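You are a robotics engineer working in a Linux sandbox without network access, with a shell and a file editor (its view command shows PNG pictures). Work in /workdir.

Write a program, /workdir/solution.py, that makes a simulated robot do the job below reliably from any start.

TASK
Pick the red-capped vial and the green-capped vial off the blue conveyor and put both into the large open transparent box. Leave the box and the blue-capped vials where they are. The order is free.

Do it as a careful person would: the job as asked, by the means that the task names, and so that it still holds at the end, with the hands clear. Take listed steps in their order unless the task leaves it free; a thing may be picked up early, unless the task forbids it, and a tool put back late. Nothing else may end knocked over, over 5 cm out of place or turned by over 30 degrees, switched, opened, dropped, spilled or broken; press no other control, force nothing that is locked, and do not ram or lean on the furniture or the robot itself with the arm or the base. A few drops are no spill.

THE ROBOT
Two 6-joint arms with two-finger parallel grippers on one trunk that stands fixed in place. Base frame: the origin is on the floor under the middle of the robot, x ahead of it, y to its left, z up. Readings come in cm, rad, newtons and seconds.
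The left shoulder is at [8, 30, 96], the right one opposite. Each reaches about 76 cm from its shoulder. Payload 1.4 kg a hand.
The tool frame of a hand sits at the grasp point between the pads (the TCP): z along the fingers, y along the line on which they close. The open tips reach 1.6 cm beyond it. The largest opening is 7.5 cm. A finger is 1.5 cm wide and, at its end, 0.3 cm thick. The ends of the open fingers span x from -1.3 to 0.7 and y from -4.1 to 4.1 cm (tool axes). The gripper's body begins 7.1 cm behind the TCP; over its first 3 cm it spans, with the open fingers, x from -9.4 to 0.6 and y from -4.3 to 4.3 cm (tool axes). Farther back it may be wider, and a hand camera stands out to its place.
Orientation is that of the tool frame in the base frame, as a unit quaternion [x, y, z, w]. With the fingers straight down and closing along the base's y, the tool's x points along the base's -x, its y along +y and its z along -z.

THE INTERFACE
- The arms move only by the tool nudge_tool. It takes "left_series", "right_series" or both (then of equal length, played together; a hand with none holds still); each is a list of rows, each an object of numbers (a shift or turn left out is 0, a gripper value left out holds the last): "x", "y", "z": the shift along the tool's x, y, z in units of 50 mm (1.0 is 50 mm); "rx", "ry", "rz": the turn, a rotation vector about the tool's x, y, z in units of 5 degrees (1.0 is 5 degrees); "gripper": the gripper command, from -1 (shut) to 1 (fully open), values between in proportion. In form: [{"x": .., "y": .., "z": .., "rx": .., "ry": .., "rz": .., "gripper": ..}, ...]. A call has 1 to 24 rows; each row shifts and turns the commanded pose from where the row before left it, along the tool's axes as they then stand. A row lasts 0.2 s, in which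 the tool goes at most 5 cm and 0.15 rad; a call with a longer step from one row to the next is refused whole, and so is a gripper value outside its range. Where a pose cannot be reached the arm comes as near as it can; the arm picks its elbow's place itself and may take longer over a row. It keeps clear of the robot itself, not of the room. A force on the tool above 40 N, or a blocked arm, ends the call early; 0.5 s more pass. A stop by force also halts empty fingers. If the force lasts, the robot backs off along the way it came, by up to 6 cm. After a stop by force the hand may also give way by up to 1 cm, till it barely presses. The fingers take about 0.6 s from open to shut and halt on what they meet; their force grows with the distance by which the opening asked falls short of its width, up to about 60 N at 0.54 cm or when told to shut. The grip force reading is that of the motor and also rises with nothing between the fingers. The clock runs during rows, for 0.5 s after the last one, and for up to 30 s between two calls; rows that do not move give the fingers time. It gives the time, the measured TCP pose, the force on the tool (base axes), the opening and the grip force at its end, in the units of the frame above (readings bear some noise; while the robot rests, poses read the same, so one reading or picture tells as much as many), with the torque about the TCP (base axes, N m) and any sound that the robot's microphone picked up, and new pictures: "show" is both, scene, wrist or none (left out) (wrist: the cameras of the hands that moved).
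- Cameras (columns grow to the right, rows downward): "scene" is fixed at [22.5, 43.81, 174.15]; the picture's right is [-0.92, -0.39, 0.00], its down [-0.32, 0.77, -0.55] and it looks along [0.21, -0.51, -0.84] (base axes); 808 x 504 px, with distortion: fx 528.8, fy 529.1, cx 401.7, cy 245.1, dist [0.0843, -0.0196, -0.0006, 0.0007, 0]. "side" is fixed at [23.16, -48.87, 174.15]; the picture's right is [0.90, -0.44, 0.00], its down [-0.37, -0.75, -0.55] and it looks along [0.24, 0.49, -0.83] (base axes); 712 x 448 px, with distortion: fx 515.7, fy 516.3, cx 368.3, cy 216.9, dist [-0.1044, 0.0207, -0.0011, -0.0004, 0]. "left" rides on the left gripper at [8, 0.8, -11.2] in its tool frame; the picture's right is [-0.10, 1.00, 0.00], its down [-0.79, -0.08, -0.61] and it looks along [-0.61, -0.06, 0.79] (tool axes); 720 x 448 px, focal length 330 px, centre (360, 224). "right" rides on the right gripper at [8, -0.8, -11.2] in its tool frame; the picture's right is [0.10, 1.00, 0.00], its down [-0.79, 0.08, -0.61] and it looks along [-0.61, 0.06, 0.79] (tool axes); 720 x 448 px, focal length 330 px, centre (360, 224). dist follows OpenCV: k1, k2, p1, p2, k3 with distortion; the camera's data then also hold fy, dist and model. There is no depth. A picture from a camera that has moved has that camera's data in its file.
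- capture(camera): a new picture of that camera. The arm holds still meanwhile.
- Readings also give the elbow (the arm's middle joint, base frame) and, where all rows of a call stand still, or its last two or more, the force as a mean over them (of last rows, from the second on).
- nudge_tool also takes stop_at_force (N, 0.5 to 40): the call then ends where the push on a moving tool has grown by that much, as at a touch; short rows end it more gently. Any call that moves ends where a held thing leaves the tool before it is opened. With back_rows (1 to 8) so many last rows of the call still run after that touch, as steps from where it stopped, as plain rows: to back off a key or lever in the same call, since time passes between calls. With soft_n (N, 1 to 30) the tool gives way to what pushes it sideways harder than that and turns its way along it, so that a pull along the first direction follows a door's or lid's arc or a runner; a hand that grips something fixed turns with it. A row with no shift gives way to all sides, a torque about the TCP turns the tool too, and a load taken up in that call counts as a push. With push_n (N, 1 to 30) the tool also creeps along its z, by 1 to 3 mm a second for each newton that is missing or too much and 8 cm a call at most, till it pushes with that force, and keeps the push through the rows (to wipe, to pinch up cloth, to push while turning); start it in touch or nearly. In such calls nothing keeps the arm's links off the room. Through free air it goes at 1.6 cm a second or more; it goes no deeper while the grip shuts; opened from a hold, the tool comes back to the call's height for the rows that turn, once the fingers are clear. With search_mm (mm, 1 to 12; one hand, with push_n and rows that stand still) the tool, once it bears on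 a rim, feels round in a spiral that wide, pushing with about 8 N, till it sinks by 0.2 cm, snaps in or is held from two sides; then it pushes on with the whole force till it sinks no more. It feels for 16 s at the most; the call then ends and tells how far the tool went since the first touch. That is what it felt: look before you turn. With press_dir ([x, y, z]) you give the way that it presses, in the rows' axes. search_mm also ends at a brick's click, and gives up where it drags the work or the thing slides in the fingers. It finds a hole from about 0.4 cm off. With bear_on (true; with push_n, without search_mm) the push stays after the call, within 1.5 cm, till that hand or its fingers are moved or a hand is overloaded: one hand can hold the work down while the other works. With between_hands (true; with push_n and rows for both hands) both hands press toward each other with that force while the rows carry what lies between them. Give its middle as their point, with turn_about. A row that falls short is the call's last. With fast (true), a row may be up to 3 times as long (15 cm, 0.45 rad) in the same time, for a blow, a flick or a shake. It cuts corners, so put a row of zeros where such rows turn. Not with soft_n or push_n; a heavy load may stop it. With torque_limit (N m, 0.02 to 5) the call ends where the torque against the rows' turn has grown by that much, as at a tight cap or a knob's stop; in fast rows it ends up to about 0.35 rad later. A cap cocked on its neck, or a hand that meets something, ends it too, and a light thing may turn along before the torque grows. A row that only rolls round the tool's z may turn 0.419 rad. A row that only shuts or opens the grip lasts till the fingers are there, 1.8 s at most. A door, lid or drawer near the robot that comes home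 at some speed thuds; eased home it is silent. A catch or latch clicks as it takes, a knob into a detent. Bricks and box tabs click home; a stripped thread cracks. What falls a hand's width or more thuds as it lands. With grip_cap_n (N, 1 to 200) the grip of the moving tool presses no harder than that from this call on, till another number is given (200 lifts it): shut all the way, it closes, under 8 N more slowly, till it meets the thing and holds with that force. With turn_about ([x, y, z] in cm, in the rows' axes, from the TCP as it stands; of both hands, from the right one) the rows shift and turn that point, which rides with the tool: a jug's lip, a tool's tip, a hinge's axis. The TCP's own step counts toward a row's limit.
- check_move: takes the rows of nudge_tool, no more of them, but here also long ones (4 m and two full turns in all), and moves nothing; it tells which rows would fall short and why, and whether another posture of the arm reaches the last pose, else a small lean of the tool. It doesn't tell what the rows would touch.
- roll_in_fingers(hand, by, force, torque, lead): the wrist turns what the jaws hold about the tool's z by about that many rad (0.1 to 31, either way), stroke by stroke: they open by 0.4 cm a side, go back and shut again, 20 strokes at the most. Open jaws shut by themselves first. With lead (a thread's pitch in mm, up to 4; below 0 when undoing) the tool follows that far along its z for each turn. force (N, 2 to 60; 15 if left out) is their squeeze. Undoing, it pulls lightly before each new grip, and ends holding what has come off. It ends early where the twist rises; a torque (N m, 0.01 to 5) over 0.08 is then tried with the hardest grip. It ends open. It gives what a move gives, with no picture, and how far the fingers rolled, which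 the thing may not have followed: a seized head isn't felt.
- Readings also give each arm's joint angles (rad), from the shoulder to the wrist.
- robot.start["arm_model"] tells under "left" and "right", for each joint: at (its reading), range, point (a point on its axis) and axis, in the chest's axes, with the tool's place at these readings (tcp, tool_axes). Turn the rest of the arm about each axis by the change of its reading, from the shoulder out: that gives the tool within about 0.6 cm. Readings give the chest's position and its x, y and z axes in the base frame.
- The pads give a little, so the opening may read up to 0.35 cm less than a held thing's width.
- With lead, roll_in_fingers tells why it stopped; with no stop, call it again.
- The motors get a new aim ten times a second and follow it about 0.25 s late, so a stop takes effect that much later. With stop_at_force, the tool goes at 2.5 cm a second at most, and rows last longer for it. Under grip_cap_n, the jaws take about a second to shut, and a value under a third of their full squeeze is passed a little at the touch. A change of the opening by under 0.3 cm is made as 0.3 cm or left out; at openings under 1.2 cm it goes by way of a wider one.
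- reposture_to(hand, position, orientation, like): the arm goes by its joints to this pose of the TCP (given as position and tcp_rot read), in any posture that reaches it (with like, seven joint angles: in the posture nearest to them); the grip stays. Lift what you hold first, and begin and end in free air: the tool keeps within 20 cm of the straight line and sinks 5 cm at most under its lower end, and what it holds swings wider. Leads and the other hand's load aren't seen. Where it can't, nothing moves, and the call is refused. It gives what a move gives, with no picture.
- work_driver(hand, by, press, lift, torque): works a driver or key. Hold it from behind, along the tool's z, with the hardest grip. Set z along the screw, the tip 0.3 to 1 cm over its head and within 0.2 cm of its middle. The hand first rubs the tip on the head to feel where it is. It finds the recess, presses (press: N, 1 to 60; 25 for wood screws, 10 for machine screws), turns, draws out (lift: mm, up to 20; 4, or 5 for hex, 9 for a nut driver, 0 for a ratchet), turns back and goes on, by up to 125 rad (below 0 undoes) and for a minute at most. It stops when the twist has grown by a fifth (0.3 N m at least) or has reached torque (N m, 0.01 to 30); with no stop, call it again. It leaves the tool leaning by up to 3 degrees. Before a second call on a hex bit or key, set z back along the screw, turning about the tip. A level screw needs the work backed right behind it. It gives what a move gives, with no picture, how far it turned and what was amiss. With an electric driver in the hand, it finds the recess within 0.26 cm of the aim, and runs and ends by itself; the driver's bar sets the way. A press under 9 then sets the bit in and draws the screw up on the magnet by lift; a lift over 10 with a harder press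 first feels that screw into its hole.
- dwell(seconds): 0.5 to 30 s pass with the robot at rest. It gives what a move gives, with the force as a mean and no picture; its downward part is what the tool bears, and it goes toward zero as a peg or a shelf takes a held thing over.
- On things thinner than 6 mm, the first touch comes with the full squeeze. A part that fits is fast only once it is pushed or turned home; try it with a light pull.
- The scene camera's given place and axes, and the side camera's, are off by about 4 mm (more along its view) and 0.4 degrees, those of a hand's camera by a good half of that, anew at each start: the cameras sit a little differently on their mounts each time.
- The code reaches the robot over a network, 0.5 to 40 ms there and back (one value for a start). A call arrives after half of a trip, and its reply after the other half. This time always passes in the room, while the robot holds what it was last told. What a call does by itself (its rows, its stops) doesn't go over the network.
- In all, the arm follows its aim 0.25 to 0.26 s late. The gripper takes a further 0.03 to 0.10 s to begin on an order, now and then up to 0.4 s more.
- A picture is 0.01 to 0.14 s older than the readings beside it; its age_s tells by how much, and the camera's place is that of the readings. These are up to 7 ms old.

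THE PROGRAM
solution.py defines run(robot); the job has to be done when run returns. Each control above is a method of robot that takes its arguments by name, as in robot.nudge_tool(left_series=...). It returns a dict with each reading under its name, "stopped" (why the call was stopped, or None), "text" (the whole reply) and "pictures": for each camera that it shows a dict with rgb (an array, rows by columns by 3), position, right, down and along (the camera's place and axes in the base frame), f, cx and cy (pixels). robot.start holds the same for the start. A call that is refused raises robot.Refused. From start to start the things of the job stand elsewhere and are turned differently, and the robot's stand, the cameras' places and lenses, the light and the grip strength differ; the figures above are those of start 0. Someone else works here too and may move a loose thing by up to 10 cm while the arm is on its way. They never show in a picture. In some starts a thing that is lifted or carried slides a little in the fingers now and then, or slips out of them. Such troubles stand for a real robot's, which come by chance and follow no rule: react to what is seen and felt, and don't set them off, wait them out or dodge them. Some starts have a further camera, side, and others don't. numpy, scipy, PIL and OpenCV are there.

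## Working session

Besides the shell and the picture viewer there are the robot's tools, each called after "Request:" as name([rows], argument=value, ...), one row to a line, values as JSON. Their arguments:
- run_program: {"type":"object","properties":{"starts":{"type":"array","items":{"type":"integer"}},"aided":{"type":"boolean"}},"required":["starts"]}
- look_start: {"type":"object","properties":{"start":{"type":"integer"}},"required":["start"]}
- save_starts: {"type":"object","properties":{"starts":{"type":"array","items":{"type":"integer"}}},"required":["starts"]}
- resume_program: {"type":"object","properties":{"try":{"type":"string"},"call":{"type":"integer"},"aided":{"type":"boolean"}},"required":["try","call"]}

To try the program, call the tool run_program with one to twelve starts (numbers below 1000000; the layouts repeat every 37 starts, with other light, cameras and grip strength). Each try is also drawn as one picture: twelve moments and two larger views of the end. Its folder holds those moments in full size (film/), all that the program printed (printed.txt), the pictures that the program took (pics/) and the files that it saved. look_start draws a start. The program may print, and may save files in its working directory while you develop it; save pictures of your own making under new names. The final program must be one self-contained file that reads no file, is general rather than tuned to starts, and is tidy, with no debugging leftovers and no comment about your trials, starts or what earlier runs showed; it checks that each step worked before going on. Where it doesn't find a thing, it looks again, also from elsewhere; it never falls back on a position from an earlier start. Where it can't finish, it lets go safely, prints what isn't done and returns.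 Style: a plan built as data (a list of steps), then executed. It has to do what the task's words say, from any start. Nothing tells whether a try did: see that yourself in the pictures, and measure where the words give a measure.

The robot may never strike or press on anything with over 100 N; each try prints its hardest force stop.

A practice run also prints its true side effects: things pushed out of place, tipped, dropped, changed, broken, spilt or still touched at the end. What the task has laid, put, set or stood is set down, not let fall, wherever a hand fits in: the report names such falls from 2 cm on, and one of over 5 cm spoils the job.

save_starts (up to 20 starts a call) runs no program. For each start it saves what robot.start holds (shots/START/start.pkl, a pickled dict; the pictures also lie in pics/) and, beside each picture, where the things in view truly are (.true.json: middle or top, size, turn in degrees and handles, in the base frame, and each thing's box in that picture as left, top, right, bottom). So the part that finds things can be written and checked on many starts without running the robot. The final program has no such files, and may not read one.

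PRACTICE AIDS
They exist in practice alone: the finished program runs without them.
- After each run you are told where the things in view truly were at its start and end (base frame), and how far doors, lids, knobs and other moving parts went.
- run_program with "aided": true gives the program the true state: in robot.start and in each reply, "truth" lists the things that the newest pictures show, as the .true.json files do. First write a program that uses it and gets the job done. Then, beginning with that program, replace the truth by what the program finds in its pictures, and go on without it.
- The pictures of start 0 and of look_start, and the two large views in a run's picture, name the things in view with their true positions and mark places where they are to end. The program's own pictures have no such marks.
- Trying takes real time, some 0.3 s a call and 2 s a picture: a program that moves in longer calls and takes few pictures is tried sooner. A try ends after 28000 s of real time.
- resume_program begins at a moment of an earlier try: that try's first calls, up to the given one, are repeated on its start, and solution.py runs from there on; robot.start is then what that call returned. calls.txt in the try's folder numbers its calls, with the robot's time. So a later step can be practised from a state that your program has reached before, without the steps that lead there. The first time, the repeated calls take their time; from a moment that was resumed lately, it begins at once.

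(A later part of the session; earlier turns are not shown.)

Request:
run_program(starts=[1,3,7,8,9,10,11,15], aided=true)

```text
start 1: the program ran to its end; ended at 158 s after 136 calls; force stops 0; side effects: none; picture: runs/007_start1/film.png
truly, at the start (base frame, cm): red-capped vial middle [61.9, 2.3, 91.4], turned 147.0 degrees; transparent box top [67.0, -10.0, 89.8], turned 132.0 degrees; green-capped vial middle [72.1, -19.8, 91.2], turned 45.0 degrees; blue-capped vial middle [63.7, 11.7, 91.4], turned -10.0 degrees; blue-capped vial middle [67.9, 14.6, 91.4], turned -109.0 degrees; transparent box middle [67.0, -10.0, 92.3], turned 132.0 degrees; flip-off cap middle [72.1, -19.8, 93.1], turned 45.0 degrees; blue-capped vial middle [67.5, 10.0, 91.4], turned 130.0 degrees; blue-capped vial middle [70.7, 12.7, 91.4], turned -13.0 degrees; blue-capped vial middle [68.8, 6.7, 91.4], turned 64.0 degrees; blue-capped vial middle [73.4, 10.8, 91.4], turned 179.0 degrees; blue-capped vial middle [71.8, 4.5, 91.4], turned -64.0 degrees; blue-capped vial middle [74.8, 7.8, 91.4], turned -147.0 degrees; blue-capped vial middle [70.9, -1.2, 91.4], turned -149.0 degrees; box of nitrile gloves middle [60.8, -67.9, 89.3], turned 45.0 degrees; blue-capped vial middle [73.9, -3.1, 91.4], turned -36.0 degrees
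truly, at the end (base frame, cm): red-capped vial middle [68.4, -8.4, 91.8], turned 152.0 degrees; transparent box top [66.9, -9.9, 89.8], turned 132.0 degrees; green-capped vial middle [69.7, -11.3, 91.6], turned 30.0 degrees; blue-capped vial middle [63.7, 11.7, 91.4], turned -10.0 degrees; blue-capped vial middle [67.9, 14.6, 91.4], turned -109.0 degrees; blue-capped vial middle [67.5, 10.0, 91.4], turned 130.0 degrees; transparent box middle [66.9, -9.9, 92.3], turned 132.0 degrees; flip-off cap middle [69.7, -11.3, 93.5], turned 30.0 degrees; blue-capped vial middle [70.7, 12.7, 91.4], turned -13.0 degrees; blue-capped vial middle [68.8, 6.7, 91.4], turned 64.0 degrees; blue-capped vial middle [73.4, 10.8, 91.4], turned 179.0 degrees; blue-capped vial middle [71.8, 4.5, 91.4], turned -64.0 degrees; blue-capped vial middle [74.8, 7.8, 91.4], turned -147.0 degrees; blue-capped vial middle [70.9, -1.2, 91.4], turned -149.0 degrees; blue-capped vial middle [73.9, -3.1, 91.4], turned -36.0 degrees; box of nitrile gloves middle [60.8, -67.9, 89.3], turned 45.0 degrees
Both vials are in the box.

start 3: the program ran to its end; ended at 161 s after 133 calls; force stops 0; side effects: none; picture: runs/007_start3/film.png
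truly, at the start (base frame, cm): red-capped vial middle [55.2, 15.8, 91.4], turned 110.0 degrees; transparent box top [59.6, -4.0, 89.8], turned 124.0 degrees; green-capped vial middle [68.6, -16.3, 91.2], turned 45.0 degrees; blue-capped vial middle [60.2, 15.3, 91.4], turned -10.0 degrees; blue-capped vial middle [64.3, 18.1, 91.4], turned -109.0 degrees; blue-capped vial middle [64.0, 13.5, 91.4], turned 130.0 degrees; blue-capped vial middle [67.1, 16.2, 91.4], turned -13.0 degrees; flip-off cap middle [68.6, -16.3, 93.1], turned 45.0 degrees; blue-capped vial middle [65.3, 10.2, 91.4], turned 64.0 degrees; transparent box middle [59.6, -4.0, 92.3], turned 124.0 degrees; blue-capped vial middle [69.8, 14.4, 91.4], turned 179.0 degrees; blue-capped vial middle [68.2, 8.0, 91.4], turned -64.0 degrees; blue-capped vial middle [71.2, 11.3, 91.4], turned -147.0 degrees; box of nitrile gloves middle [57.3, -64.3, 89.3], turned 45.0 degrees; blue-capped vial middle [67.3, 2.3, 91.4], turned -149.0 degrees; blue-capped vial middle [71.6, 5.6, 91.4], turned 78.0 degrees
truly, at the end (base frame, cm): red-capped vial middle [60.0, -3.1, 91.8], turned 82.0 degrees; transparent box top [59.6, -4.0, 89.8], turned 123.0 degrees; green-capped vial middle [62.1, -5.9, 91.6], turned 59.0 degrees; blue-capped vial middle [60.2, 15.3, 91.4], turned -10.0 degrees; blue-capped vial middle [64.3, 18.1, 91.4], turned -109.0 degrees; blue-capped vial middle [64.0, 13.5, 91.4], turned 130.0 degrees; blue-capped vial middle [67.1, 16.2, 91.4], turned -13.0 degrees; blue-capped vial middle [65.3, 10.2, 91.4], turned 64.0 degrees; flip-off cap middle [62.1, -5.9, 93.5], turned 59.0 degrees; transparent box middle [59.6, -4.0, 92.3], turned 123.0 degrees; blue-capped vial middle [69.8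, 14.4, 91.4], turned 179.0 degrees; blue-capped vial middle [68.2, 8.0, 91.4], turned -64.0 degrees; blue-capped vial middle [71.2, 11.3, 91.4], turned -147.0 degrees; box of nitrile gloves middle [57.3, -64.3, 89.3], turned 45.0 degrees; blue-capped vial middle [67.3, 2.3, 91.4], turned -149.0 degrees; blue-capped vial middle [71.6, 5.6, 91.4], turned 78.0 degrees
Both vials are in the box.

start 7: the program ran to its end; ended at 161 s after 128 calls; force stops 0; side effects: none; picture: runs/007_start7/film.png
truly, at the start (base frame, cm): red-capped vial middle [59.6, 10.5, 91.4], turned 27.0 degrees; transparent box top [58.5, -4.4, 89.8], turned -46.0 degrees; green-capped vial middle [68.6, -16.3, 91.2], turned 45.0 degrees; blue-capped vial middle [60.2, 15.3, 91.4], turned -10.0 degrees; blue-capped vial middle [64.3, 18.1, 91.4], turned -109.0 degrees; blue-capped vial middle [64.0, 13.5, 91.4], turned 130.0 degrees; blue-capped vial middle [67.1, 16.2, 91.4], turned -13.0 degrees; transparent box middle [58.5, -4.4, 92.3], turned -46.0 degrees; flip-off cap middle [68.6, -16.3, 93.1], turned 45.0 degrees; blue-capped vial middle [65.3, 10.2, 91.4], turned 64.0 degrees; blue-capped vial middle [69.8, 14.4, 91.4], turned 179.0 degrees; blue-capped vial middle [68.2, 8.0, 91.4], turned -64.0 degrees; blue-capped vial middle [71.2, 11.3, 91.4], turned -147.0 degrees; box of nitrile gloves middle [57.3, -64.3, 89.3], turned 45.0 degrees; blue-capped vial middle [67.3, 2.3, 91.4], turned -149.0 degrees; blue-capped vial middle [71.6, 5.6, 91.4], turned 78.0 degrees
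truly, at the end (base frame, cm): red-capped vial middle [57.0, -2.7, 91.8], turned 2.0 degrees; transparent box top [58.5, -4.4, 89.8], turned -46.0 degrees; green-capped vial middle [61.6, -4.9, 91.6], turned 71.0 degrees; blue-capped vial middle [60.2, 15.3, 91.4], turned -10.0 degrees; blue-capped vial middle [64.3, 18.1, 91.4], turned -109.0 degrees; blue-capped vial middle [64.0, 13.5, 91.4], turned 130.0 degrees; blue-capped vial middle [67.1, 16.2, 91.4], turned -13.0 degrees; transparent box middle [58.5, -4.4, 92.3], turned -46.0 degrees; flip-off cap middle [61.6, -4.9, 93.5], turned 71.0 degrees; blue-capped vial middle [65.3, 10.2, 91.4], turned 64.0 degrees; blue-capped vial middle [69.8, 14.4, 91.4], turned 179.0 degrees; blue-capped vial middle [68.2, 8.0, 91.4], turned -64.0 degrees; blue-capped vial middle [71.2, 11.3, 91.4], turned -147.0 degrees; box of nitrile gloves middle [57.3, -64.3, 89.3], turned 45.0 degrees; blue-capped vial middle [67.3, 2.3, 91.4], turned -149.0 degrees; blue-capped vial middle [71.6, 5.6, 91.4], turned 78.0 degrees
Both vials are in the box.

start 8: the program ran to its end; ended at 161 s after 128 calls; force stops 0; side effects: none; picture: runs/007_start8/film.png
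truly, at the start (base frame, cm): red-capped vial middle [57.3, 12.7, 91.4], turned -40.0 degrees; transparent box top [59.8, -5.3, 89.8], turned 135.0 degrees; green-capped vial middle [68.6, -16.3, 91.2], turned 45.0 degrees; blue-capped vial middle [60.2, 15.3, 91.4], turned -10.0 degrees; blue-capped vial middle [64.3, 18.1, 91.4], turned -109.0 degrees; blue-capped vial middle [64.0, 13.5, 91.4], turned 130.0 degrees; blue-capped vial middle [67.1, 16.2, 91.4], turned -13.0 degrees; transparent box middle [59.8, -5.3, 92.3], turned 135.0 degrees; blue-capped vial middle [65.3, 10.2, 91.4], turned 64.0 degrees; flip-off cap middle [68.6, -16.3, 93.1], turned 45.0 degrees; blue-capped vial middle [69.8, 14.4, 91.4], turned 179.0 degrees; blue-capped vial middle [68.2, 8.0, 91.4], turned -64.0 degrees; blue-capped vial middle [71.2, 11.3, 91.4], turned -147.0 degrees; box of nitrile gloves middle [57.3, -64.3, 89.3], turned 45.0 degrees; blue-capped vial middle [67.3, 2.3, 91.4], turned -149.0 degrees; blue-capped vial middle [71.6, 5.6, 91.4], turned 78.0 degrees
truly, at the end (base frame, cm): red-capped vial middle [58.1, -3.9, 91.8], turned -98.0 degrees; transparent box top [59.8, -5.3, 89.8], turned 135.0 degrees; green-capped vial middle [61.7, -4.3, 91.6], turned 46.0 degrees; blue-capped vial middle [60.2, 15.3, 91.4], turned -10.0 degrees; blue-capped vial middle [64.3, 18.1, 91.4], turned -109.0 degrees; blue-capped vial middle [64.0, 13.5, 91.4], turned 130.0 degrees; blue-capped vial middle [67.1, 16.2, 91.4], turned -13.0 degrees; blue-capped vial middle [65.3, 10.2, 91.4], turned 64.0 degrees; transparent box middle [59.8, -5.3, 92.3], turned 135.0 degrees; blue-capped vial middle [69.8, 14.4, 91.4], turned 179.0 degrees; flip-off cap middle [61.7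, -4.3, 93.5], turned 46.0 degrees; blue-capped vial middle [68.2, 8.0, 91.4], turned -64.0 degrees; blue-capped vial middle [71.2, 11.3, 91.4], turned -147.0 degrees; blue-capped vial middle [67.3, 2.3, 91.4], turned -149.0 degrees; blue-capped vial middle [71.6, 5.6, 91.4], turned 78.0 degrees; box of nitrile gloves middle [57.3, -64.3, 89.3], turned 45.0 degrees
Both vials are in the box.

start 9: the program ran to its end; ended at 149 s after 120 calls; force stops 0; side effects: none; picture: runs/007_start9/film.png
truly, at the start (base frame, cm): red-capped vial middle [46.4, 13.9, 91.4], turned -177.0 degrees; transparent box top [58.7, 4.7, 89.8], turned 127.0 degrees; green-capped vial middle [68.6, -9.2, 91.2], turned 45.0 degrees; blue-capped vial middle [60.2, 22.3, 91.4], turned -10.0 degrees; blue-capped vial middle [64.3, 25.2, 91.4], turned -109.0 degrees; blue-capped vial middle [64.0, 20.6, 91.4], turned 130.0 degrees; blue-capped vial middle [67.1, 23.3, 91.4], turned -13.0 degrees; blue-capped vial middle [65.3, 17.3, 91.4], turned 64.0 degrees; blue-capped vial middle [69.8, 21.5, 91.4], turned 179.0 degrees; transparent box middle [58.7, 4.7, 92.3], turned 127.0 degrees; blue-capped vial middle [68.2, 15.1, 91.4], turned -64.0 degrees; box of nitrile gloves middle [57.3, -57.3, 89.3], turned 45.0 degrees; blue-capped vial middle [71.2, 18.4, 91.4], turned -147.0 degrees; blue-capped vial middle [67.3, 9.4, 91.4], turned -149.0 degrees; flip-off cap middle [68.6, -9.2, 93.1], turned 45.0 degrees; blue-capped vial middle [71.6, 12.6, 91.4], turned 78.0 degrees
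truly, at the end (base frame, cm): red-capped vial middle [57.0, 6.2, 91.8], turned 178.0 degrees; transparent box top [58.7, 4.7, 89.8], turned 127.0 degrees; green-capped vial middle [61.9, 3.8, 91.6], turned 59.0 degrees; blue-capped vial middle [60.2, 22.3, 91.4], turned -10.0 degrees; blue-capped vial middle [64.3, 25.2, 91.4], turned -109.0 degrees; blue-capped vial middle [64.0, 20.6, 91.4], turned 130.0 degrees; blue-capped vial middle [67.1, 23.3, 91.4], turned -13.0 degrees; blue-capped vial middle [65.3, 17.3, 91.4], turned 64.0 degrees; blue-capped vial middle [69.8, 21.5, 91.4], turned 179.0 degrees; transparent box middle [58.7, 4.7, 92.3], turned 127.0 degrees; blue-capped vial middle [68.2, 15.1, 91.4], turned -64.0 degrees; blue-capped vial middle [71.2, 18.4, 91.4], turned -147.0 degrees; flip-off cap middle [61.9, 3.8, 93.5], turned 59.0 degrees; box of nitrile gloves middle [57.3, -57.3, 89.3], turned 45.0 degrees; blue-capped vial middle [67.3, 9.4, 91.4], turned -149.0 degrees; blue-capped vial middle [71.6, 12.6, 91.4], turned 78.0 degrees
Both vials are in the box.

start 10: the program ran to its end; ended at 158 s after 132 calls; force stops 0; side effects: none; picture: runs/007_start10/film.png
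truly, at the start (base frame, cm): red-capped vial middle [54.2, 9.4, 91.4], turned 48.0 degrees; transparent box top [59.8, -5.3, 89.8], turned 135.0 degrees; green-capped vial middle [68.6, -16.3, 91.2], turned 45.0 degrees; blue-capped vial middle [60.2, 15.3, 91.4], turned -10.0 degrees; blue-capped vial middle [64.3, 18.1, 91.4], turned -109.0 degrees; blue-capped vial middle [64.0, 13.5, 91.4], turned 130.0 degrees; blue-capped vial middle [67.1, 16.2, 91.4], turned -13.0 degrees; transparent box middle [59.8, -5.3, 92.3], turned 135.0 degrees; blue-capped vial middle [65.3, 10.2, 91.4], turned 64.0 degrees; flip-off cap middle [68.6, -16.3, 93.1], turned 45.0 degrees; blue-capped vial middle [69.8, 14.4, 91.4], turned 179.0 degrees; blue-capped vial middle [68.2, 8.0, 91.4], turned -64.0 degrees; blue-capped vial middle [71.2, 11.3, 91.4], turned -147.0 degrees; box of nitrile gloves middle [57.3, -64.3, 89.3], turned 45.0 degrees; blue-capped vial middle [67.3, 2.3, 91.4], turned -149.0 degrees; blue-capped vial middle [71.6, 5.6, 91.4], turned 78.0 degrees
truly, at the end (base frame, cm): red-capped vial middle [59.1, -3.2, 91.8], turned 39.0 degrees; transparent box top [59.8, -5.3, 89.8], turned 135.0 degrees; green-capped vial middle [62.2, -5.4, 91.6], turned 47.0 degrees; blue-capped vial middle [60.2, 15.3, 91.4], turned -10.0 degrees; blue-capped vial middle [64.3, 18.1, 91.4], turned -109.0 degrees; blue-capped vial middle [64.0, 13.5, 91.4], turned 130.0 degrees; blue-capped vial middle [67.1, 16.2, 91.4], turned -13.0 degrees; blue-capped vial middle [65.3, 10.2, 91.4], turned 64.0 degrees; transparent box middle [59.8, -5.3, 92.3], turned 135.0 degrees; flip-off cap middle [62.2, -5.4, 93.5], turned 47.0 degrees; blue-capped vial middle [69.8, 14.4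, 91.4], turned 179.0 degrees; blue-capped vial middle [68.2, 8.0, 91.4], turned -64.0 degrees; blue-capped vial middle [71.2, 11.3, 91.4], turned -147.0 degrees; blue-capped vial middle [67.3, 2.3, 91.4], turned -149.0 degrees; blue-capped vial middle [71.6, 5.6, 91.4], turned 78.0 degrees; box of nitrile gloves middle [57.3, -64.3, 89.3], turned 45.0 degrees
Both vials are in the box.

start 11: the program ran to its end; ended at 161 s after 126 calls; force stops 0; side effects: none; picture: runs/007_start11/film.png
truly, at the start (base frame, cm): red-capped vial middle [51.5, 13.9, 91.4], turned -110.0 degrees; transparent box top [59.8, 1.8, 89.8], turned 135.0 degrees; green-capped vial middle [68.6, -9.2, 91.2], turned 45.0 degrees; blue-capped vial middle [60.2, 22.3, 91.4], turned -10.0 degrees; blue-capped vial middle [64.3, 25.2, 91.4], turned -109.0 degrees; blue-capped vial middle [64.0, 20.6, 91.4], turned 130.0 degrees; blue-capped vial middle [67.1, 23.3, 91.4], turned -13.0 degrees; blue-capped vial middle [65.3, 17.3, 91.4], turned 64.0 degrees; blue-capped vial middle [69.8, 21.5, 91.4], turned 179.0 degrees; blue-capped vial middle [68.2, 15.1, 91.4], turned -64.0 degrees; box of nitrile gloves middle [57.3, -57.3, 89.3], turned 45.0 degrees; blue-capped vial middle [71.2, 18.4, 91.4], turned -147.0 degrees; blue-capped vial middle [67.3, 9.4, 91.4], turned -149.0 degrees; transparent box middle [59.8, 1.8, 92.3], turned 135.0 degrees; flip-off cap middle [68.6, -9.2, 93.1], turned 45.0 degrees; blue-capped vial middle [71.6, 12.6, 91.4], turned 78.0 degrees
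truly, at the end (base frame, cm): red-capped vial middle [62.0, -0.7, 91.8], turned -131.0 degrees; transparent box top [59.8, 1.8, 89.8], turned 135.0 degrees; green-capped vial middle [60.0, 4.2, 91.6], turned 55.0 degrees; blue-capped vial middle [60.2, 22.3, 91.4], turned -10.0 degrees; blue-capped vial middle [64.3, 25.2, 91.4], turned -109.0 degrees; blue-capped vial middle [64.0, 20.6, 91.4], turned 130.0 degrees; blue-capped vial middle [67.1, 23.3, 91.4], turned -13.0 degrees; blue-capped vial middle [65.3, 17.3, 91.4], turned 64.0 degrees; blue-capped vial middle [69.8, 21.5, 91.4], turned 179.0 degrees; blue-capped vial middle [68.2, 15.1, 91.4], turned -64.0 degrees; flip-off cap middle [60.0, 4.2, 93.5], turned 55.0 degrees; blue-capped vial middle [71.2, 18.4, 91.4], turned -147.0 degrees; box of nitrile gloves middle [57.3, -57.3, 89.3], turned 45.0 degrees; blue-capped vial middle [67.3, 9.4, 91.4], turned -149.0 degrees; transparent box middle [59.8, 1.8, 92.3], turned 135.0 degrees; blue-capped vial middle [71.6, 12.6, 91.4], turned 78.0 degrees
Both vials are in the box.

start 15: the program ran to its end; ended at 175 s after 134 calls; force stops 0; side effects: none; picture: runs/007_start15/film.png
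truly, at the start (base frame, cm): red-capped vial middle [65.2, 9.3, 91.4], turned 133.0 degrees; transparent box top [65.8, -2.8, 89.8], turned -47.0 degrees; green-capped vial middle [72.1, -12.7, 91.2], turned 45.0 degrees; blue-capped vial middle [63.7, 18.8, 91.4], turned -10.0 degrees; blue-capped vial middle [67.9, 21.7, 91.4], turned -109.0 degrees; blue-capped vial middle [67.5, 17.1, 91.4], turned 130.0 degrees; blue-capped vial middle [70.7, 19.8, 91.4], turned -13.0 degrees; blue-capped vial middle [68.8, 13.8, 91.4], turned 64.0 degrees; blue-capped vial middle [73.4, 17.9, 91.4], turned 179.0 degrees; blue-capped vial middle [71.8, 11.6, 91.4], turned -64.0 degrees; flip-off cap middle [72.1, -12.7, 93.1], turned 45.0 degrees; box of nitrile gloves middle [60.8, -60.8, 89.3], turned 45.0 degrees; transparent box middle [65.8, -2.8, 92.3], turned -47.0 degrees; blue-capped vial middle [74.8, 14.8, 91.4], turned -147.0 degrees; blue-capped vial middle [70.9, 5.9, 91.4], turned -149.0 degrees; blue-capped vial middle [75.2, 9.1, 91.4], turned 78.0 degrees
truly, at the end (base frame, cm): red-capped vial middle [63.8, -1.6, 91.8], turned 170.0 degrees; transparent box top [65.7, -2.9, 89.8], turned -45.0 degrees; green-capped vial middle [68.3, -3.6, 91.6], turned 26.0 degrees; blue-capped vial middle [63.7, 18.8, 91.4], turned -10.0 degrees; blue-capped vial middle [67.9, 21.7, 91.4], turned -109.0 degrees; blue-capped vial middle [67.5, 17.1, 91.4], turned 130.0 degrees; blue-capped vial middle [70.7, 19.8, 91.4], turned -13.0 degrees; blue-capped vial middle [68.8, 13.8, 91.4], turned 64.0 degrees; blue-capped vial middle [73.4, 17.9, 91.4], turned 179.0 degrees; transparent box middle [65.7, -2.9, 92.3], turned -45.0 degrees; flip-off cap middle [68.3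, -3.6, 93.5], turned 26.0 degrees; blue-capped vial middle [71.8, 11.6, 91.4], turned -64.0 degrees; box of nitrile gloves middle [60.8, -60.8, 89.3], turned 45.0 degrees; blue-capped vial middle [74.8, 14.8, 91.4], turned -147.0 degrees; blue-capped vial middle [70.9, 5.9, 91.4], turned -149.0 degrees; blue-capped vial middle [75.2, 9.1, 91.4], turned 78.0 degrees
Both vials are in the box.
```

```bash
cd /workdir && wc -l src/*.py && cat src/a_head.py src/b_view.py
```

```text
   94 src/a_head.py
  298 src/b_view.py
  186 src/c_world.py
  204 src/d_arm.py
  135 src/e_plan.py
  216 src/f_job.py
 1133 total
"""Put the red-capped and the green-capped vial into the open transparent box.

The fixed cameras give a map of the belt: vials, box and rails. A hand finds its
own true pose in that map from the caps its camera sees. Grips and set-down places
are chosen for the room they leave round the fingers and the hand camera. The job
is a list of steps; each checks its result, and a setback leads to a new plan.
Lengths are in cm, angles in rad, places in the base frame.
"""

import copy
import itertools
from dataclasses import dataclass, replace
from functools import cached_property

import cv2
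import numpy as np
from scipy import ndimage
from scipy.optimize import least_squares, minimize
from scipy.spatial import cKDTree
from scipy.spatial.transform import Rotation

COLOURS = ("red", "green")
SIDES = ("left", "right")
UP = np.array([0.0, 0.0, 1.0])

# The equipment.
BELT_Z = 89.5
RAIL_Z = 91.0                       # the highest of the conveyor's rails
VIAL_RADIUS, VIAL_HEIGHT = 0.8, 3.8
CAP_RADIUS, CAP_HEIGHT = 0.71, 0.52
CAP_UP = VIAL_HEIGHT - CAP_HEIGHT / 2       # from a vial's foot to the middle of its cap
CAP_Z = BELT_Z + CAP_UP
BOX_HALF = np.array([8.0, 5.5])
BOX_WALL, BOX_FLOOR, BOX_HEIGHT = 0.5, 0.35, 5.5
BOX_EDGES = ((BOX_HALF - 0.15, BELT_Z + 5.43), (BOX_HALF - 0.2, BELT_Z + 0.15))   # its bright outlines
WORK_MIDDLE, WORK_RADIUS = (55.0, 0.0), 70.0

# The hands.
FULL_OPENING, RELEASE_OPENING = 7.5, 2.8
PAD_MIDDLE = np.array([-0.1, 0.0, 0.45])    # the point in tool axes that goes on a vial's axis
GRIP_FORCE = 15.0
TILTS = np.radians(np.arange(12, 69, 4))
LEAST_SLACK = 0.8                   # how far a pose has to be inside the arm's reach
ROUGHLY, IN_LINE, EXACTLY = (0.6, 0.5, 0.6), (0.3, 0.13, 0.6), (0.35, 0.13, 0.25)    # ahead, aside, up
SMALL_STEP = np.array([0.12, 0.3, 0.3])
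CARRY_MARGIN = 1.8                  # by which a held vial passes over the box's rim
SEARCH_POINTS = ((55, 22), (50, 38), (66, 10), (66, 30), (56, -8))     # ahead, and inward from a hand's home
ATTEMPTS = 3


class Setback(Exception):
    """A step did not have its intended result."""


def turn(vector):
    return Rotation.from_rotvec(vector).as_matrix()


def turn_between(start, end):
    """The rotation vector, in the axes of start, that leads from start to end."""
    return Rotation.from_matrix(start.T @ end).as_rotvec()


def unit(vectors):
    return vectors / np.linalg.norm(vectors, axis=-1, keepdims=True)


def at_height(xy, z):
    xy = np.asarray(xy, float)
    return np.concatenate([xy, np.full(xy.shape[:-1] + (1,), z)], axis=-1)


@dataclass(frozen=True)
class Frame:
    """A place and a direction on the belt's plane."""
    x: float
    y: float
    yaw: float

    @property
    def origin(self):
        return np.array([self.x, self.y])

    @property
    def axes(self):
        c, s = np.cos(self.yaw), np.sin(self.yaw)
        return np.array([[c, s], [-s, c]])

    def local(self, points):
        return (np.asarray(points)[..., :2] - self.origin) @ self.axes.T

    def world(self, points):
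        return np.asarray(points) @ self.axes + self.origin


# ---------------------------------------------------------------- pictures

class View:
    """A picture together with its camera; close if that is on a hand."""

    def __init__(self, picture, close=False):
        self.close = close
        self.rgb = picture["rgb"].astype(np.float32)
        self.place = np.array(picture["position"], float)
        self.axes = Rotation.from_matrix(np.c_[picture["right"], picture["down"], picture["along"]]).as_matrix()
        self.focal = np.array([picture["f"], picture.get("fy", picture["f"])], float)
        self.centre = np.array([picture["cx"], picture["cy"]], float)
        self.dist = np.array(picture.get("dist", np.zeros(5)), float)
        self._blobs = {}

    def corrected(self, error, pivot):
        """This view with its camera shifted by error[:3] and turned by error[3:] about pivot."""
        view, rotation = copy.copy(self), turn(error[3:])
        view.place = pivot + rotation @ (self.place - pivot) + error[:3]
        view.axes = rotation @ self.axes
        return view

    def depth(self, points):
        return (points - self.place) @ self.axes[:, 2]

    def scale(self, points):
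        """Pixels per cm at these points."""
        return self.focal[0] / np.maximum(self.depth(points), 1.0)

    def project(self, points):
        seen = (points - self.place) @ self.axes
        depth = np.maximum(seen[..., 2], 1e-3)
        x, y = seen[..., 0] / depth, seen[..., 1] / depth
        if self.dist.any():
            k1, k2, p1, p2, k3 = self.dist
            r2 = np.minimum(x * x + y * y, 1.5)
            gain = 1 + r2 * (k1 + r2 * (k2 + r2 * k3))
            x, y = (x * gain + 2 * p1 * x * y + p2 * (r2 + 2 * x * x),
                    y * gain + 2 * p2 * x * y + p1 * (r2 + 2 * y * y))
        return np.stack([x, y], axis=-1) * self.focal + self.centre

    def shows(self, points, margin=0.0):
        """Whether the points are in the picture, with so many cm to spare."""
        pixels, edge = self.project(points), 2 + margin * self.scale(points)[..., None]
        return np.all((pixels > edge) & (pixels < np.array(self.rgb.shape[1::-1]) - 1 - edge), axis=-1)

    def rays(self, pixels):
        flat = (np.reshape(pixels, (-1, 1, 2)) - self.centre) / self.focal
        if self.dist.any() and len(flat):
            flat = cv2.undistortPoints(flat, np.eye(3), self.dist)
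        return unit(at_height(flat.reshape(np.shape(pixels)), 1.0) @ self.axes.T)

    def onto(self, pixels, z):
        """Where the rays of these pixels come down to the height z; far off if they never do."""
        rays = self.rays(pixels)
        return self.place + rays * (abs(self.place[2] - z) / np.maximum(-rays[..., 2:], 1e-4))

    def sample(self, image, points):
        """The values of an image where these points appear; 0 outside it."""
        pixels = np.clip(self.project(points), -9, 9999).astype(np.float32)
        rows = pixels.reshape(-1, pixels.shape[-2], 2)
        return cv2.remap(image, rows, None, cv2.INTER_LINEAR).reshape(pixels.shape[:-1] + image.shape[2:])

    @cached_property
    def blueness(self):
        red, green, blue = cv2.split(cv2.GaussianBlur(self.rgb, (0, 0), 0.6))
        return np.clip((blue - np.maximum(red, green)) / (blue + 30), 0, 0.4) / 0.4

    @cached_property
    def paleness(self):
        red, _, blue = cv2.split(np.log(cv2.GaussianBlur(self.rgb, (0, 0), 0.5) + 30))
        return red - 0.5 * blue

    def blobs(self, colour):
        """Patches of a cap's colour, as rows of column, row, area and strength."""
        if colour not in self._blobs:
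            self._blobs[colour] = find_blobs(*cap_tint(self.rgb, colour, 15 if self.close else 30))
        return self._blobs[colour]

    def cap_area(self, points, axis=UP):
        """The area in pixels that caps at these points cover."""
        towards = unit(points - self.place)
        steep = np.abs(towards @ axis)
        area = np.pi * CAP_RADIUS ** 2 * steep + 2 * CAP_RADIUS * CAP_HEIGHT * np.sqrt(1 - steep ** 2)
        return area * self.scale(points) ** 2 / np.maximum(towards @ self.axes[:, 2], 0.1)


def cap_tint(rgb, colour, dark):
    """How strongly each pixel has a cap's colour, and the least strength that counts; dark pixels count less."""
    red, green, blue = cv2.split(cv2.GaussianBlur(rgb, (0, 0), 0.8))
    if colour == "red":
        return (red - np.maximum(green, blue)) / (red + dark), 0.12
    if colour == "green":
        return np.minimum(green - red, 1.1 * green - blue) / (green + dark), 0.11
    tint = np.minimum(green - red, 2 * (blue - green)) / (0.5 * blue + 130)
    surroundings = cv2.medianBlur(np.clip(tint * 600, 25, 255).astype(np.uint8), 51) / 600
    return (tint - surroundings).astype(np.float32), 0.055


def find_blobs(tint, least):
    labels, _ = ndimage.label(tint > least)
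    found = []
    for index, window in enumerate(ndimage.find_objects(labels), 1):
        patch = np.where(labels[window] == index, tint[window], 0)
        cut_off = any(span.start == 0 or span.stop == size for span, size in zip(window, tint.shape))
        if cut_off or patch.size > 12000 or patch.max() < 1.6 * least:
            continue
        cores, count = ndimage.label(ndimage.binary_fill_holes(patch > 0.42 * patch.max()))
        for core in range(1, count + 1):
            rows, columns = np.nonzero(cores == core)
            if len(rows) >= 8:
                found.append((columns.mean() + window[1].start, rows.mean() + window[0].start,
                              len(rows), patch[rows, columns].mean()))
    return np.array(found, float).reshape(-1, 4)


def amid_belt(view, points):
    """The share of belt colour on the belt's plane around each point."""
    angles = np.linspace(0, 2 * np.pi, 24, endpoint=False)
    rings = np.concatenate([radius * np.c_[np.cos(angles), np.sin(angles)] for radius in (2.0, 4.0, 6.0)])
    return np.mean(view.sample(view.blueness, at_height(points[:, None, :2] + rings, BELT_Z)) > 0.25, axis=1)


def standing_caps(view, colour):
    """The places of the caps of a colour that a view from above shows on standing vials."""
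    blobs = view.blobs(colour)
    points = view.onto(blobs[:, :2], CAP_Z)
    size = blobs[:, 2] / view.cap_area(points)
    keep = (size > 0.4) & (size < 2.6) & (np.linalg.norm(points[:, :2] - WORK_MIDDLE, axis=1) < WORK_RADIUS)
    if keep.any():
        keep[keep] = amid_belt(view, points[keep]) > 0.1
    if keep.any():
        keep &= blobs[:, 3] > 0.66 * np.percentile(blobs[keep, 3], 70)
    return points[keep]


def cap_outline(view, blob):
    """Pixels on the edge of a cap: where the colour changes most on spokes from its middle."""
    red, green, blue = cv2.split(view.rgb)
    chroma = cv2.GaussianBlur(np.dstack([red - green, green - blue]), (0, 0), 0.6)
    angles = np.linspace(0, 2 * np.pi, 48, endpoint=False)
    spokes = np.c_[np.cos(angles), np.sin(angles)]
    radii = np.arange(0, 1.3 * np.sqrt(blob[2]) + 4, 0.25)
    pixels = (blob[:2] + spokes[:, None] * radii[:, None]).astype(np.float32)
    values = cv2.remap(chroma, pixels, None, cv2.INTER_LINEAR, borderMode=cv2.BORDER_REPLICATE)
    own = np.median(values[:, radii < 0.25 * np.sqrt(blob[2])], axis=(0, 1))
    alike = unit(values + 1e-3) @ unit(own) > 0.8
    alike &= np.linalg.norm(values, axis=2) > 0.3 * np.linalg.norm(own)
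    rough = radii[np.argmin(alike | (radii < 0.2 * np.sqrt(blob[2])), axis=1)]
    change = np.linalg.norm(ndimage.gaussian_filter1d(values, 3, axis=1, order=1), axis=2)
    edge = np.argmax(change * (np.abs(radii - rough[:, None]) < 2.5), axis=1)
    return blob[:2] + spokes * radii[edge, None]


def fit_cap(view, blob, axis):
    """A cap's middle from its outline in a close view, and by how many cm the outline misfits."""
    outline = cap_outline(view, blob)
    across = np.linalg.svd(axis[None])[2][1:]
    angles = np.linspace(0, 2 * np.pi, 32, endpoint=False)
    circle = CAP_RADIUS * np.c_[np.cos(angles), np.sin(angles)] @ across
    rims = np.vstack([circle + axis * CAP_HEIGHT / 2, circle - axis * CAP_HEIGHT / 2])
    normals = np.array([np.cos(angles), np.sin(angles)])

    def misfit(middle):
        limits = (view.project(middle + rims) @ normals).max(axis=0)
        return (outline @ normals - limits).max(axis=1)

    ray = view.rays(blob[:2])
    start = view.place + ray * 20 * np.sqrt(view.cap_area(view.place + 20 * ray, axis) / blob[2])
    fit = least_squares(misfit, start, loss="cauchy", f_scale=0.7)
    return fit.x, np.mean(np.abs(fit.fun)) / view.scale(fit.x)


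def align(view, pivot, marks, colours, guess, spread):
    """Correct a camera's pose so that the known caps (marks) fall on the caps in its picture.

    guess and spread are the mean and covariance of the pose error known so far.
    Gives both anew, and how many caps were matched.
    """
    names = sorted(set(colours))
    blobs = np.concatenate([view.blobs(name) for name in names])
    blob_colours = np.concatenate([[name] * len(view.blobs(name)) for name in names])
    first = view.corrected(guess, pivot)
    size = blobs[:, 2] / first.cap_area(marks)[:, None]
    allowed = (np.array(colours)[:, None] == blob_colours) & (size > 0.45) & (size < 1.7)
    allowed &= (first.depth(marks) > 4)[:, None]
    if not allowed.any():
        return guess, spread, 0
    scale = first.scale(marks)
    noise = np.hypot(0.4, 0.07 * scale)
    worth = np.where(np.array(colours) == "blue", 3.0, 6.0)
    whiten = np.linalg.inv(np.linalg.cholesky(spread))

    def pixels(error):
        return view.corrected(error, pivot).project(marks)

    def match(error, within):
        gaps = np.linalg.norm(pixels(error)[:, None] - blobs[:, :2], axis=2) / (within * scale[:, None])
        gaps[~allowed] = 9
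        nearest, gap = gaps.argmin(axis=1), gaps.min(axis=1)
        used = np.nonzero((gap < 1) & (gaps.argmin(axis=0)[nearest] == np.arange(len(marks))))[0]
        score = worth[used] @ (1 - gap[used] ** 2) - 0.5 * np.sum((whiten @ (error - guess)) ** 2)
        return used, nearest[used], score

    def misfit(error, used, nearest):
        return np.r_[((pixels(error)[used] - blobs[nearest, :2]) / noise[used, None]).ravel(), whiten @ (error - guess)]

    start = pixels(guess)
    slopes = np.stack([(pixels(guess + 1e-4 * step) - start) / 1e-4 for step in np.eye(6)], axis=-1)
    trials = [guess]
    for mark, blob in zip(*np.nonzero(allowed)):
        slope, gap = slopes[mark], blobs[blob, :2] - start[mark]
        weight = np.linalg.inv(slope @ spread @ slope.T + noise[mark] ** 2 * np.eye(2))
        if gap @ weight @ gap < 14:
            trials.append(guess + spread @ slope.T @ weight @ gap)
    trials.sort(key=lambda error: -match(error, 1.2)[2])

    best, best_score = (guess, spread, 0), 0.0
    for error in trials[:10]:
        fit = None
        for within in (1.2, 0.7, 0.4, 0.3):
            used, nearest, _ = match(error, within)
            if len(used):
                fit = least_squares(misfit, error, args=(used, nearest), loss="soft_l1", f_scale=1.5)
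                error = fit.x
        used, _, score = match(error, 0.3)
        if fit is not None and score > best_score:
            best, best_score = (error, np.linalg.inv(fit.jac.T @ fit.jac), len(used)), score
    return best


def plane_grid(frame, step):
    """Points on the work area, in rows along the axes of a frame."""
    ticks = np.arange(-WORK_RADIUS, WORK_RADIUS + step / 2, step)
    return frame.world(np.stack(np.meshgrid(ticks, ticks, indexing="ij"), axis=-1))


def box_segments():
    """The box's bright outlines in pieces, as (height, axis along which it runs, middle)."""
    return [(z, axis, np.array([along, sign * half[1]] if axis == 0 else [sign * half[0], along]))
            for half, z in BOX_EDGES for sign in (1, -1)
            for axis, places in enumerate(((-5.0, 0.0, 5.0), (-2.5, 2.5))) for along in places]


def ridge(middle, one_side, other_side):
    """Near 1 where a line is paler than both its sides."""
    return np.tanh(np.maximum(middle - np.maximum(one_side, other_side), 0) / 0.08)


def box_score(views, frame):
    """How much of the box's outline shows in this frame: 0 to 1 for each view."""
    along = np.linspace(-2.2, 2.2, 12)[:, None]
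    points = np.array([at_height(frame.world(middle + along * np.eye(2)[axis]), z) for z, axis, middle in box_segments()])
    total = 0.0
    for view in views:
        aside = unit(np.cross(points[:, -1:] - points[:, :1], points - view.place))
        aside *= np.maximum(0.35, 2.2 / view.scale(points))[..., None]
        lines = [view.sample(view.paleness, points + sign * aside).mean(axis=1) for sign in (0, 1, -1)]
        total += np.mean(ridge(*lines) * view.shows(points).all(axis=1))
    return total


def fit_box(views, frame):
    """The box's frame near the given one, and its score."""
    start = np.array([frame.x, frame.y, frame.yaw])
    simplex = start + np.vstack([np.zeros(3), np.diag([0.2, 0.2, 0.02])])
    fit = minimize(lambda values: -box_score(views, Frame(*values)), start, method="Nelder-Mead",
                   options={"initial_simplex": simplex, "xatol": 0.005, "fatol": 1e-3})
    return Frame(*fit.x), -fit.fun


def search_box(views, possible, step=0.25):
    """The best possible frame for the box in the whole work area, and its score."""
    grid = plane_grid(Frame(*WORK_MIDDLE, 0.0), step)
    size, pad = len(grid), int(BOX_HALF[0] / step) + 1
    planes = {z: [view.sample(view.paleness, at_height(grid, z)) for view in views] for _, z in BOX_EDGES}
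    candidates = []
    for yaw in np.arange(0, np.pi / 2, 0.035):
        canvas = Frame(*WORK_MIDDLE, yaw)
        warp = cv2.getRotationMatrix2D(((size - 1) / 2,) * 2, -np.degrees(yaw), 1)
        ridges = {}
        for z, images in planes.items():
            turned = [cv2.warpAffine(image, warp, (size, size)) for image in images]
            for axis in (0, 1):
                lines = [cv2.blur(image, (1, 19) if axis == 0 else (19, 1)) for image in turned]
                ridges[z, axis] = sum(ridge(line, np.roll(line, 3, 1 - axis), np.roll(line, -3, 1 - axis)) for line in lines)
        for across in (False, True):
            total = 0
            for z, axis, middle in box_segments():
                i, j = pad + np.rint((middle[::-1] if across else middle) / step).astype(int)
                total = total + ridges[z, axis ^ across][i:i + size - 2 * pad, j:j + size - 2 * pad]
            cell = np.array(np.unravel_index(total.argmax(), total.shape)) + pad
            candidates.append((total.max(), Frame(*canvas.world(cell * step - WORK_RADIUS), yaw + across * np.pi / 2)))
    candidates.sort(key=lambda candidate: -candidate[0])
    frames = [frame for _, frame in candidates if possible(frame)][:6]
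    return max((fit_box(views, frame) for frame in frames), key=lambda fit: fit[1], default=(None, 0.0))
```

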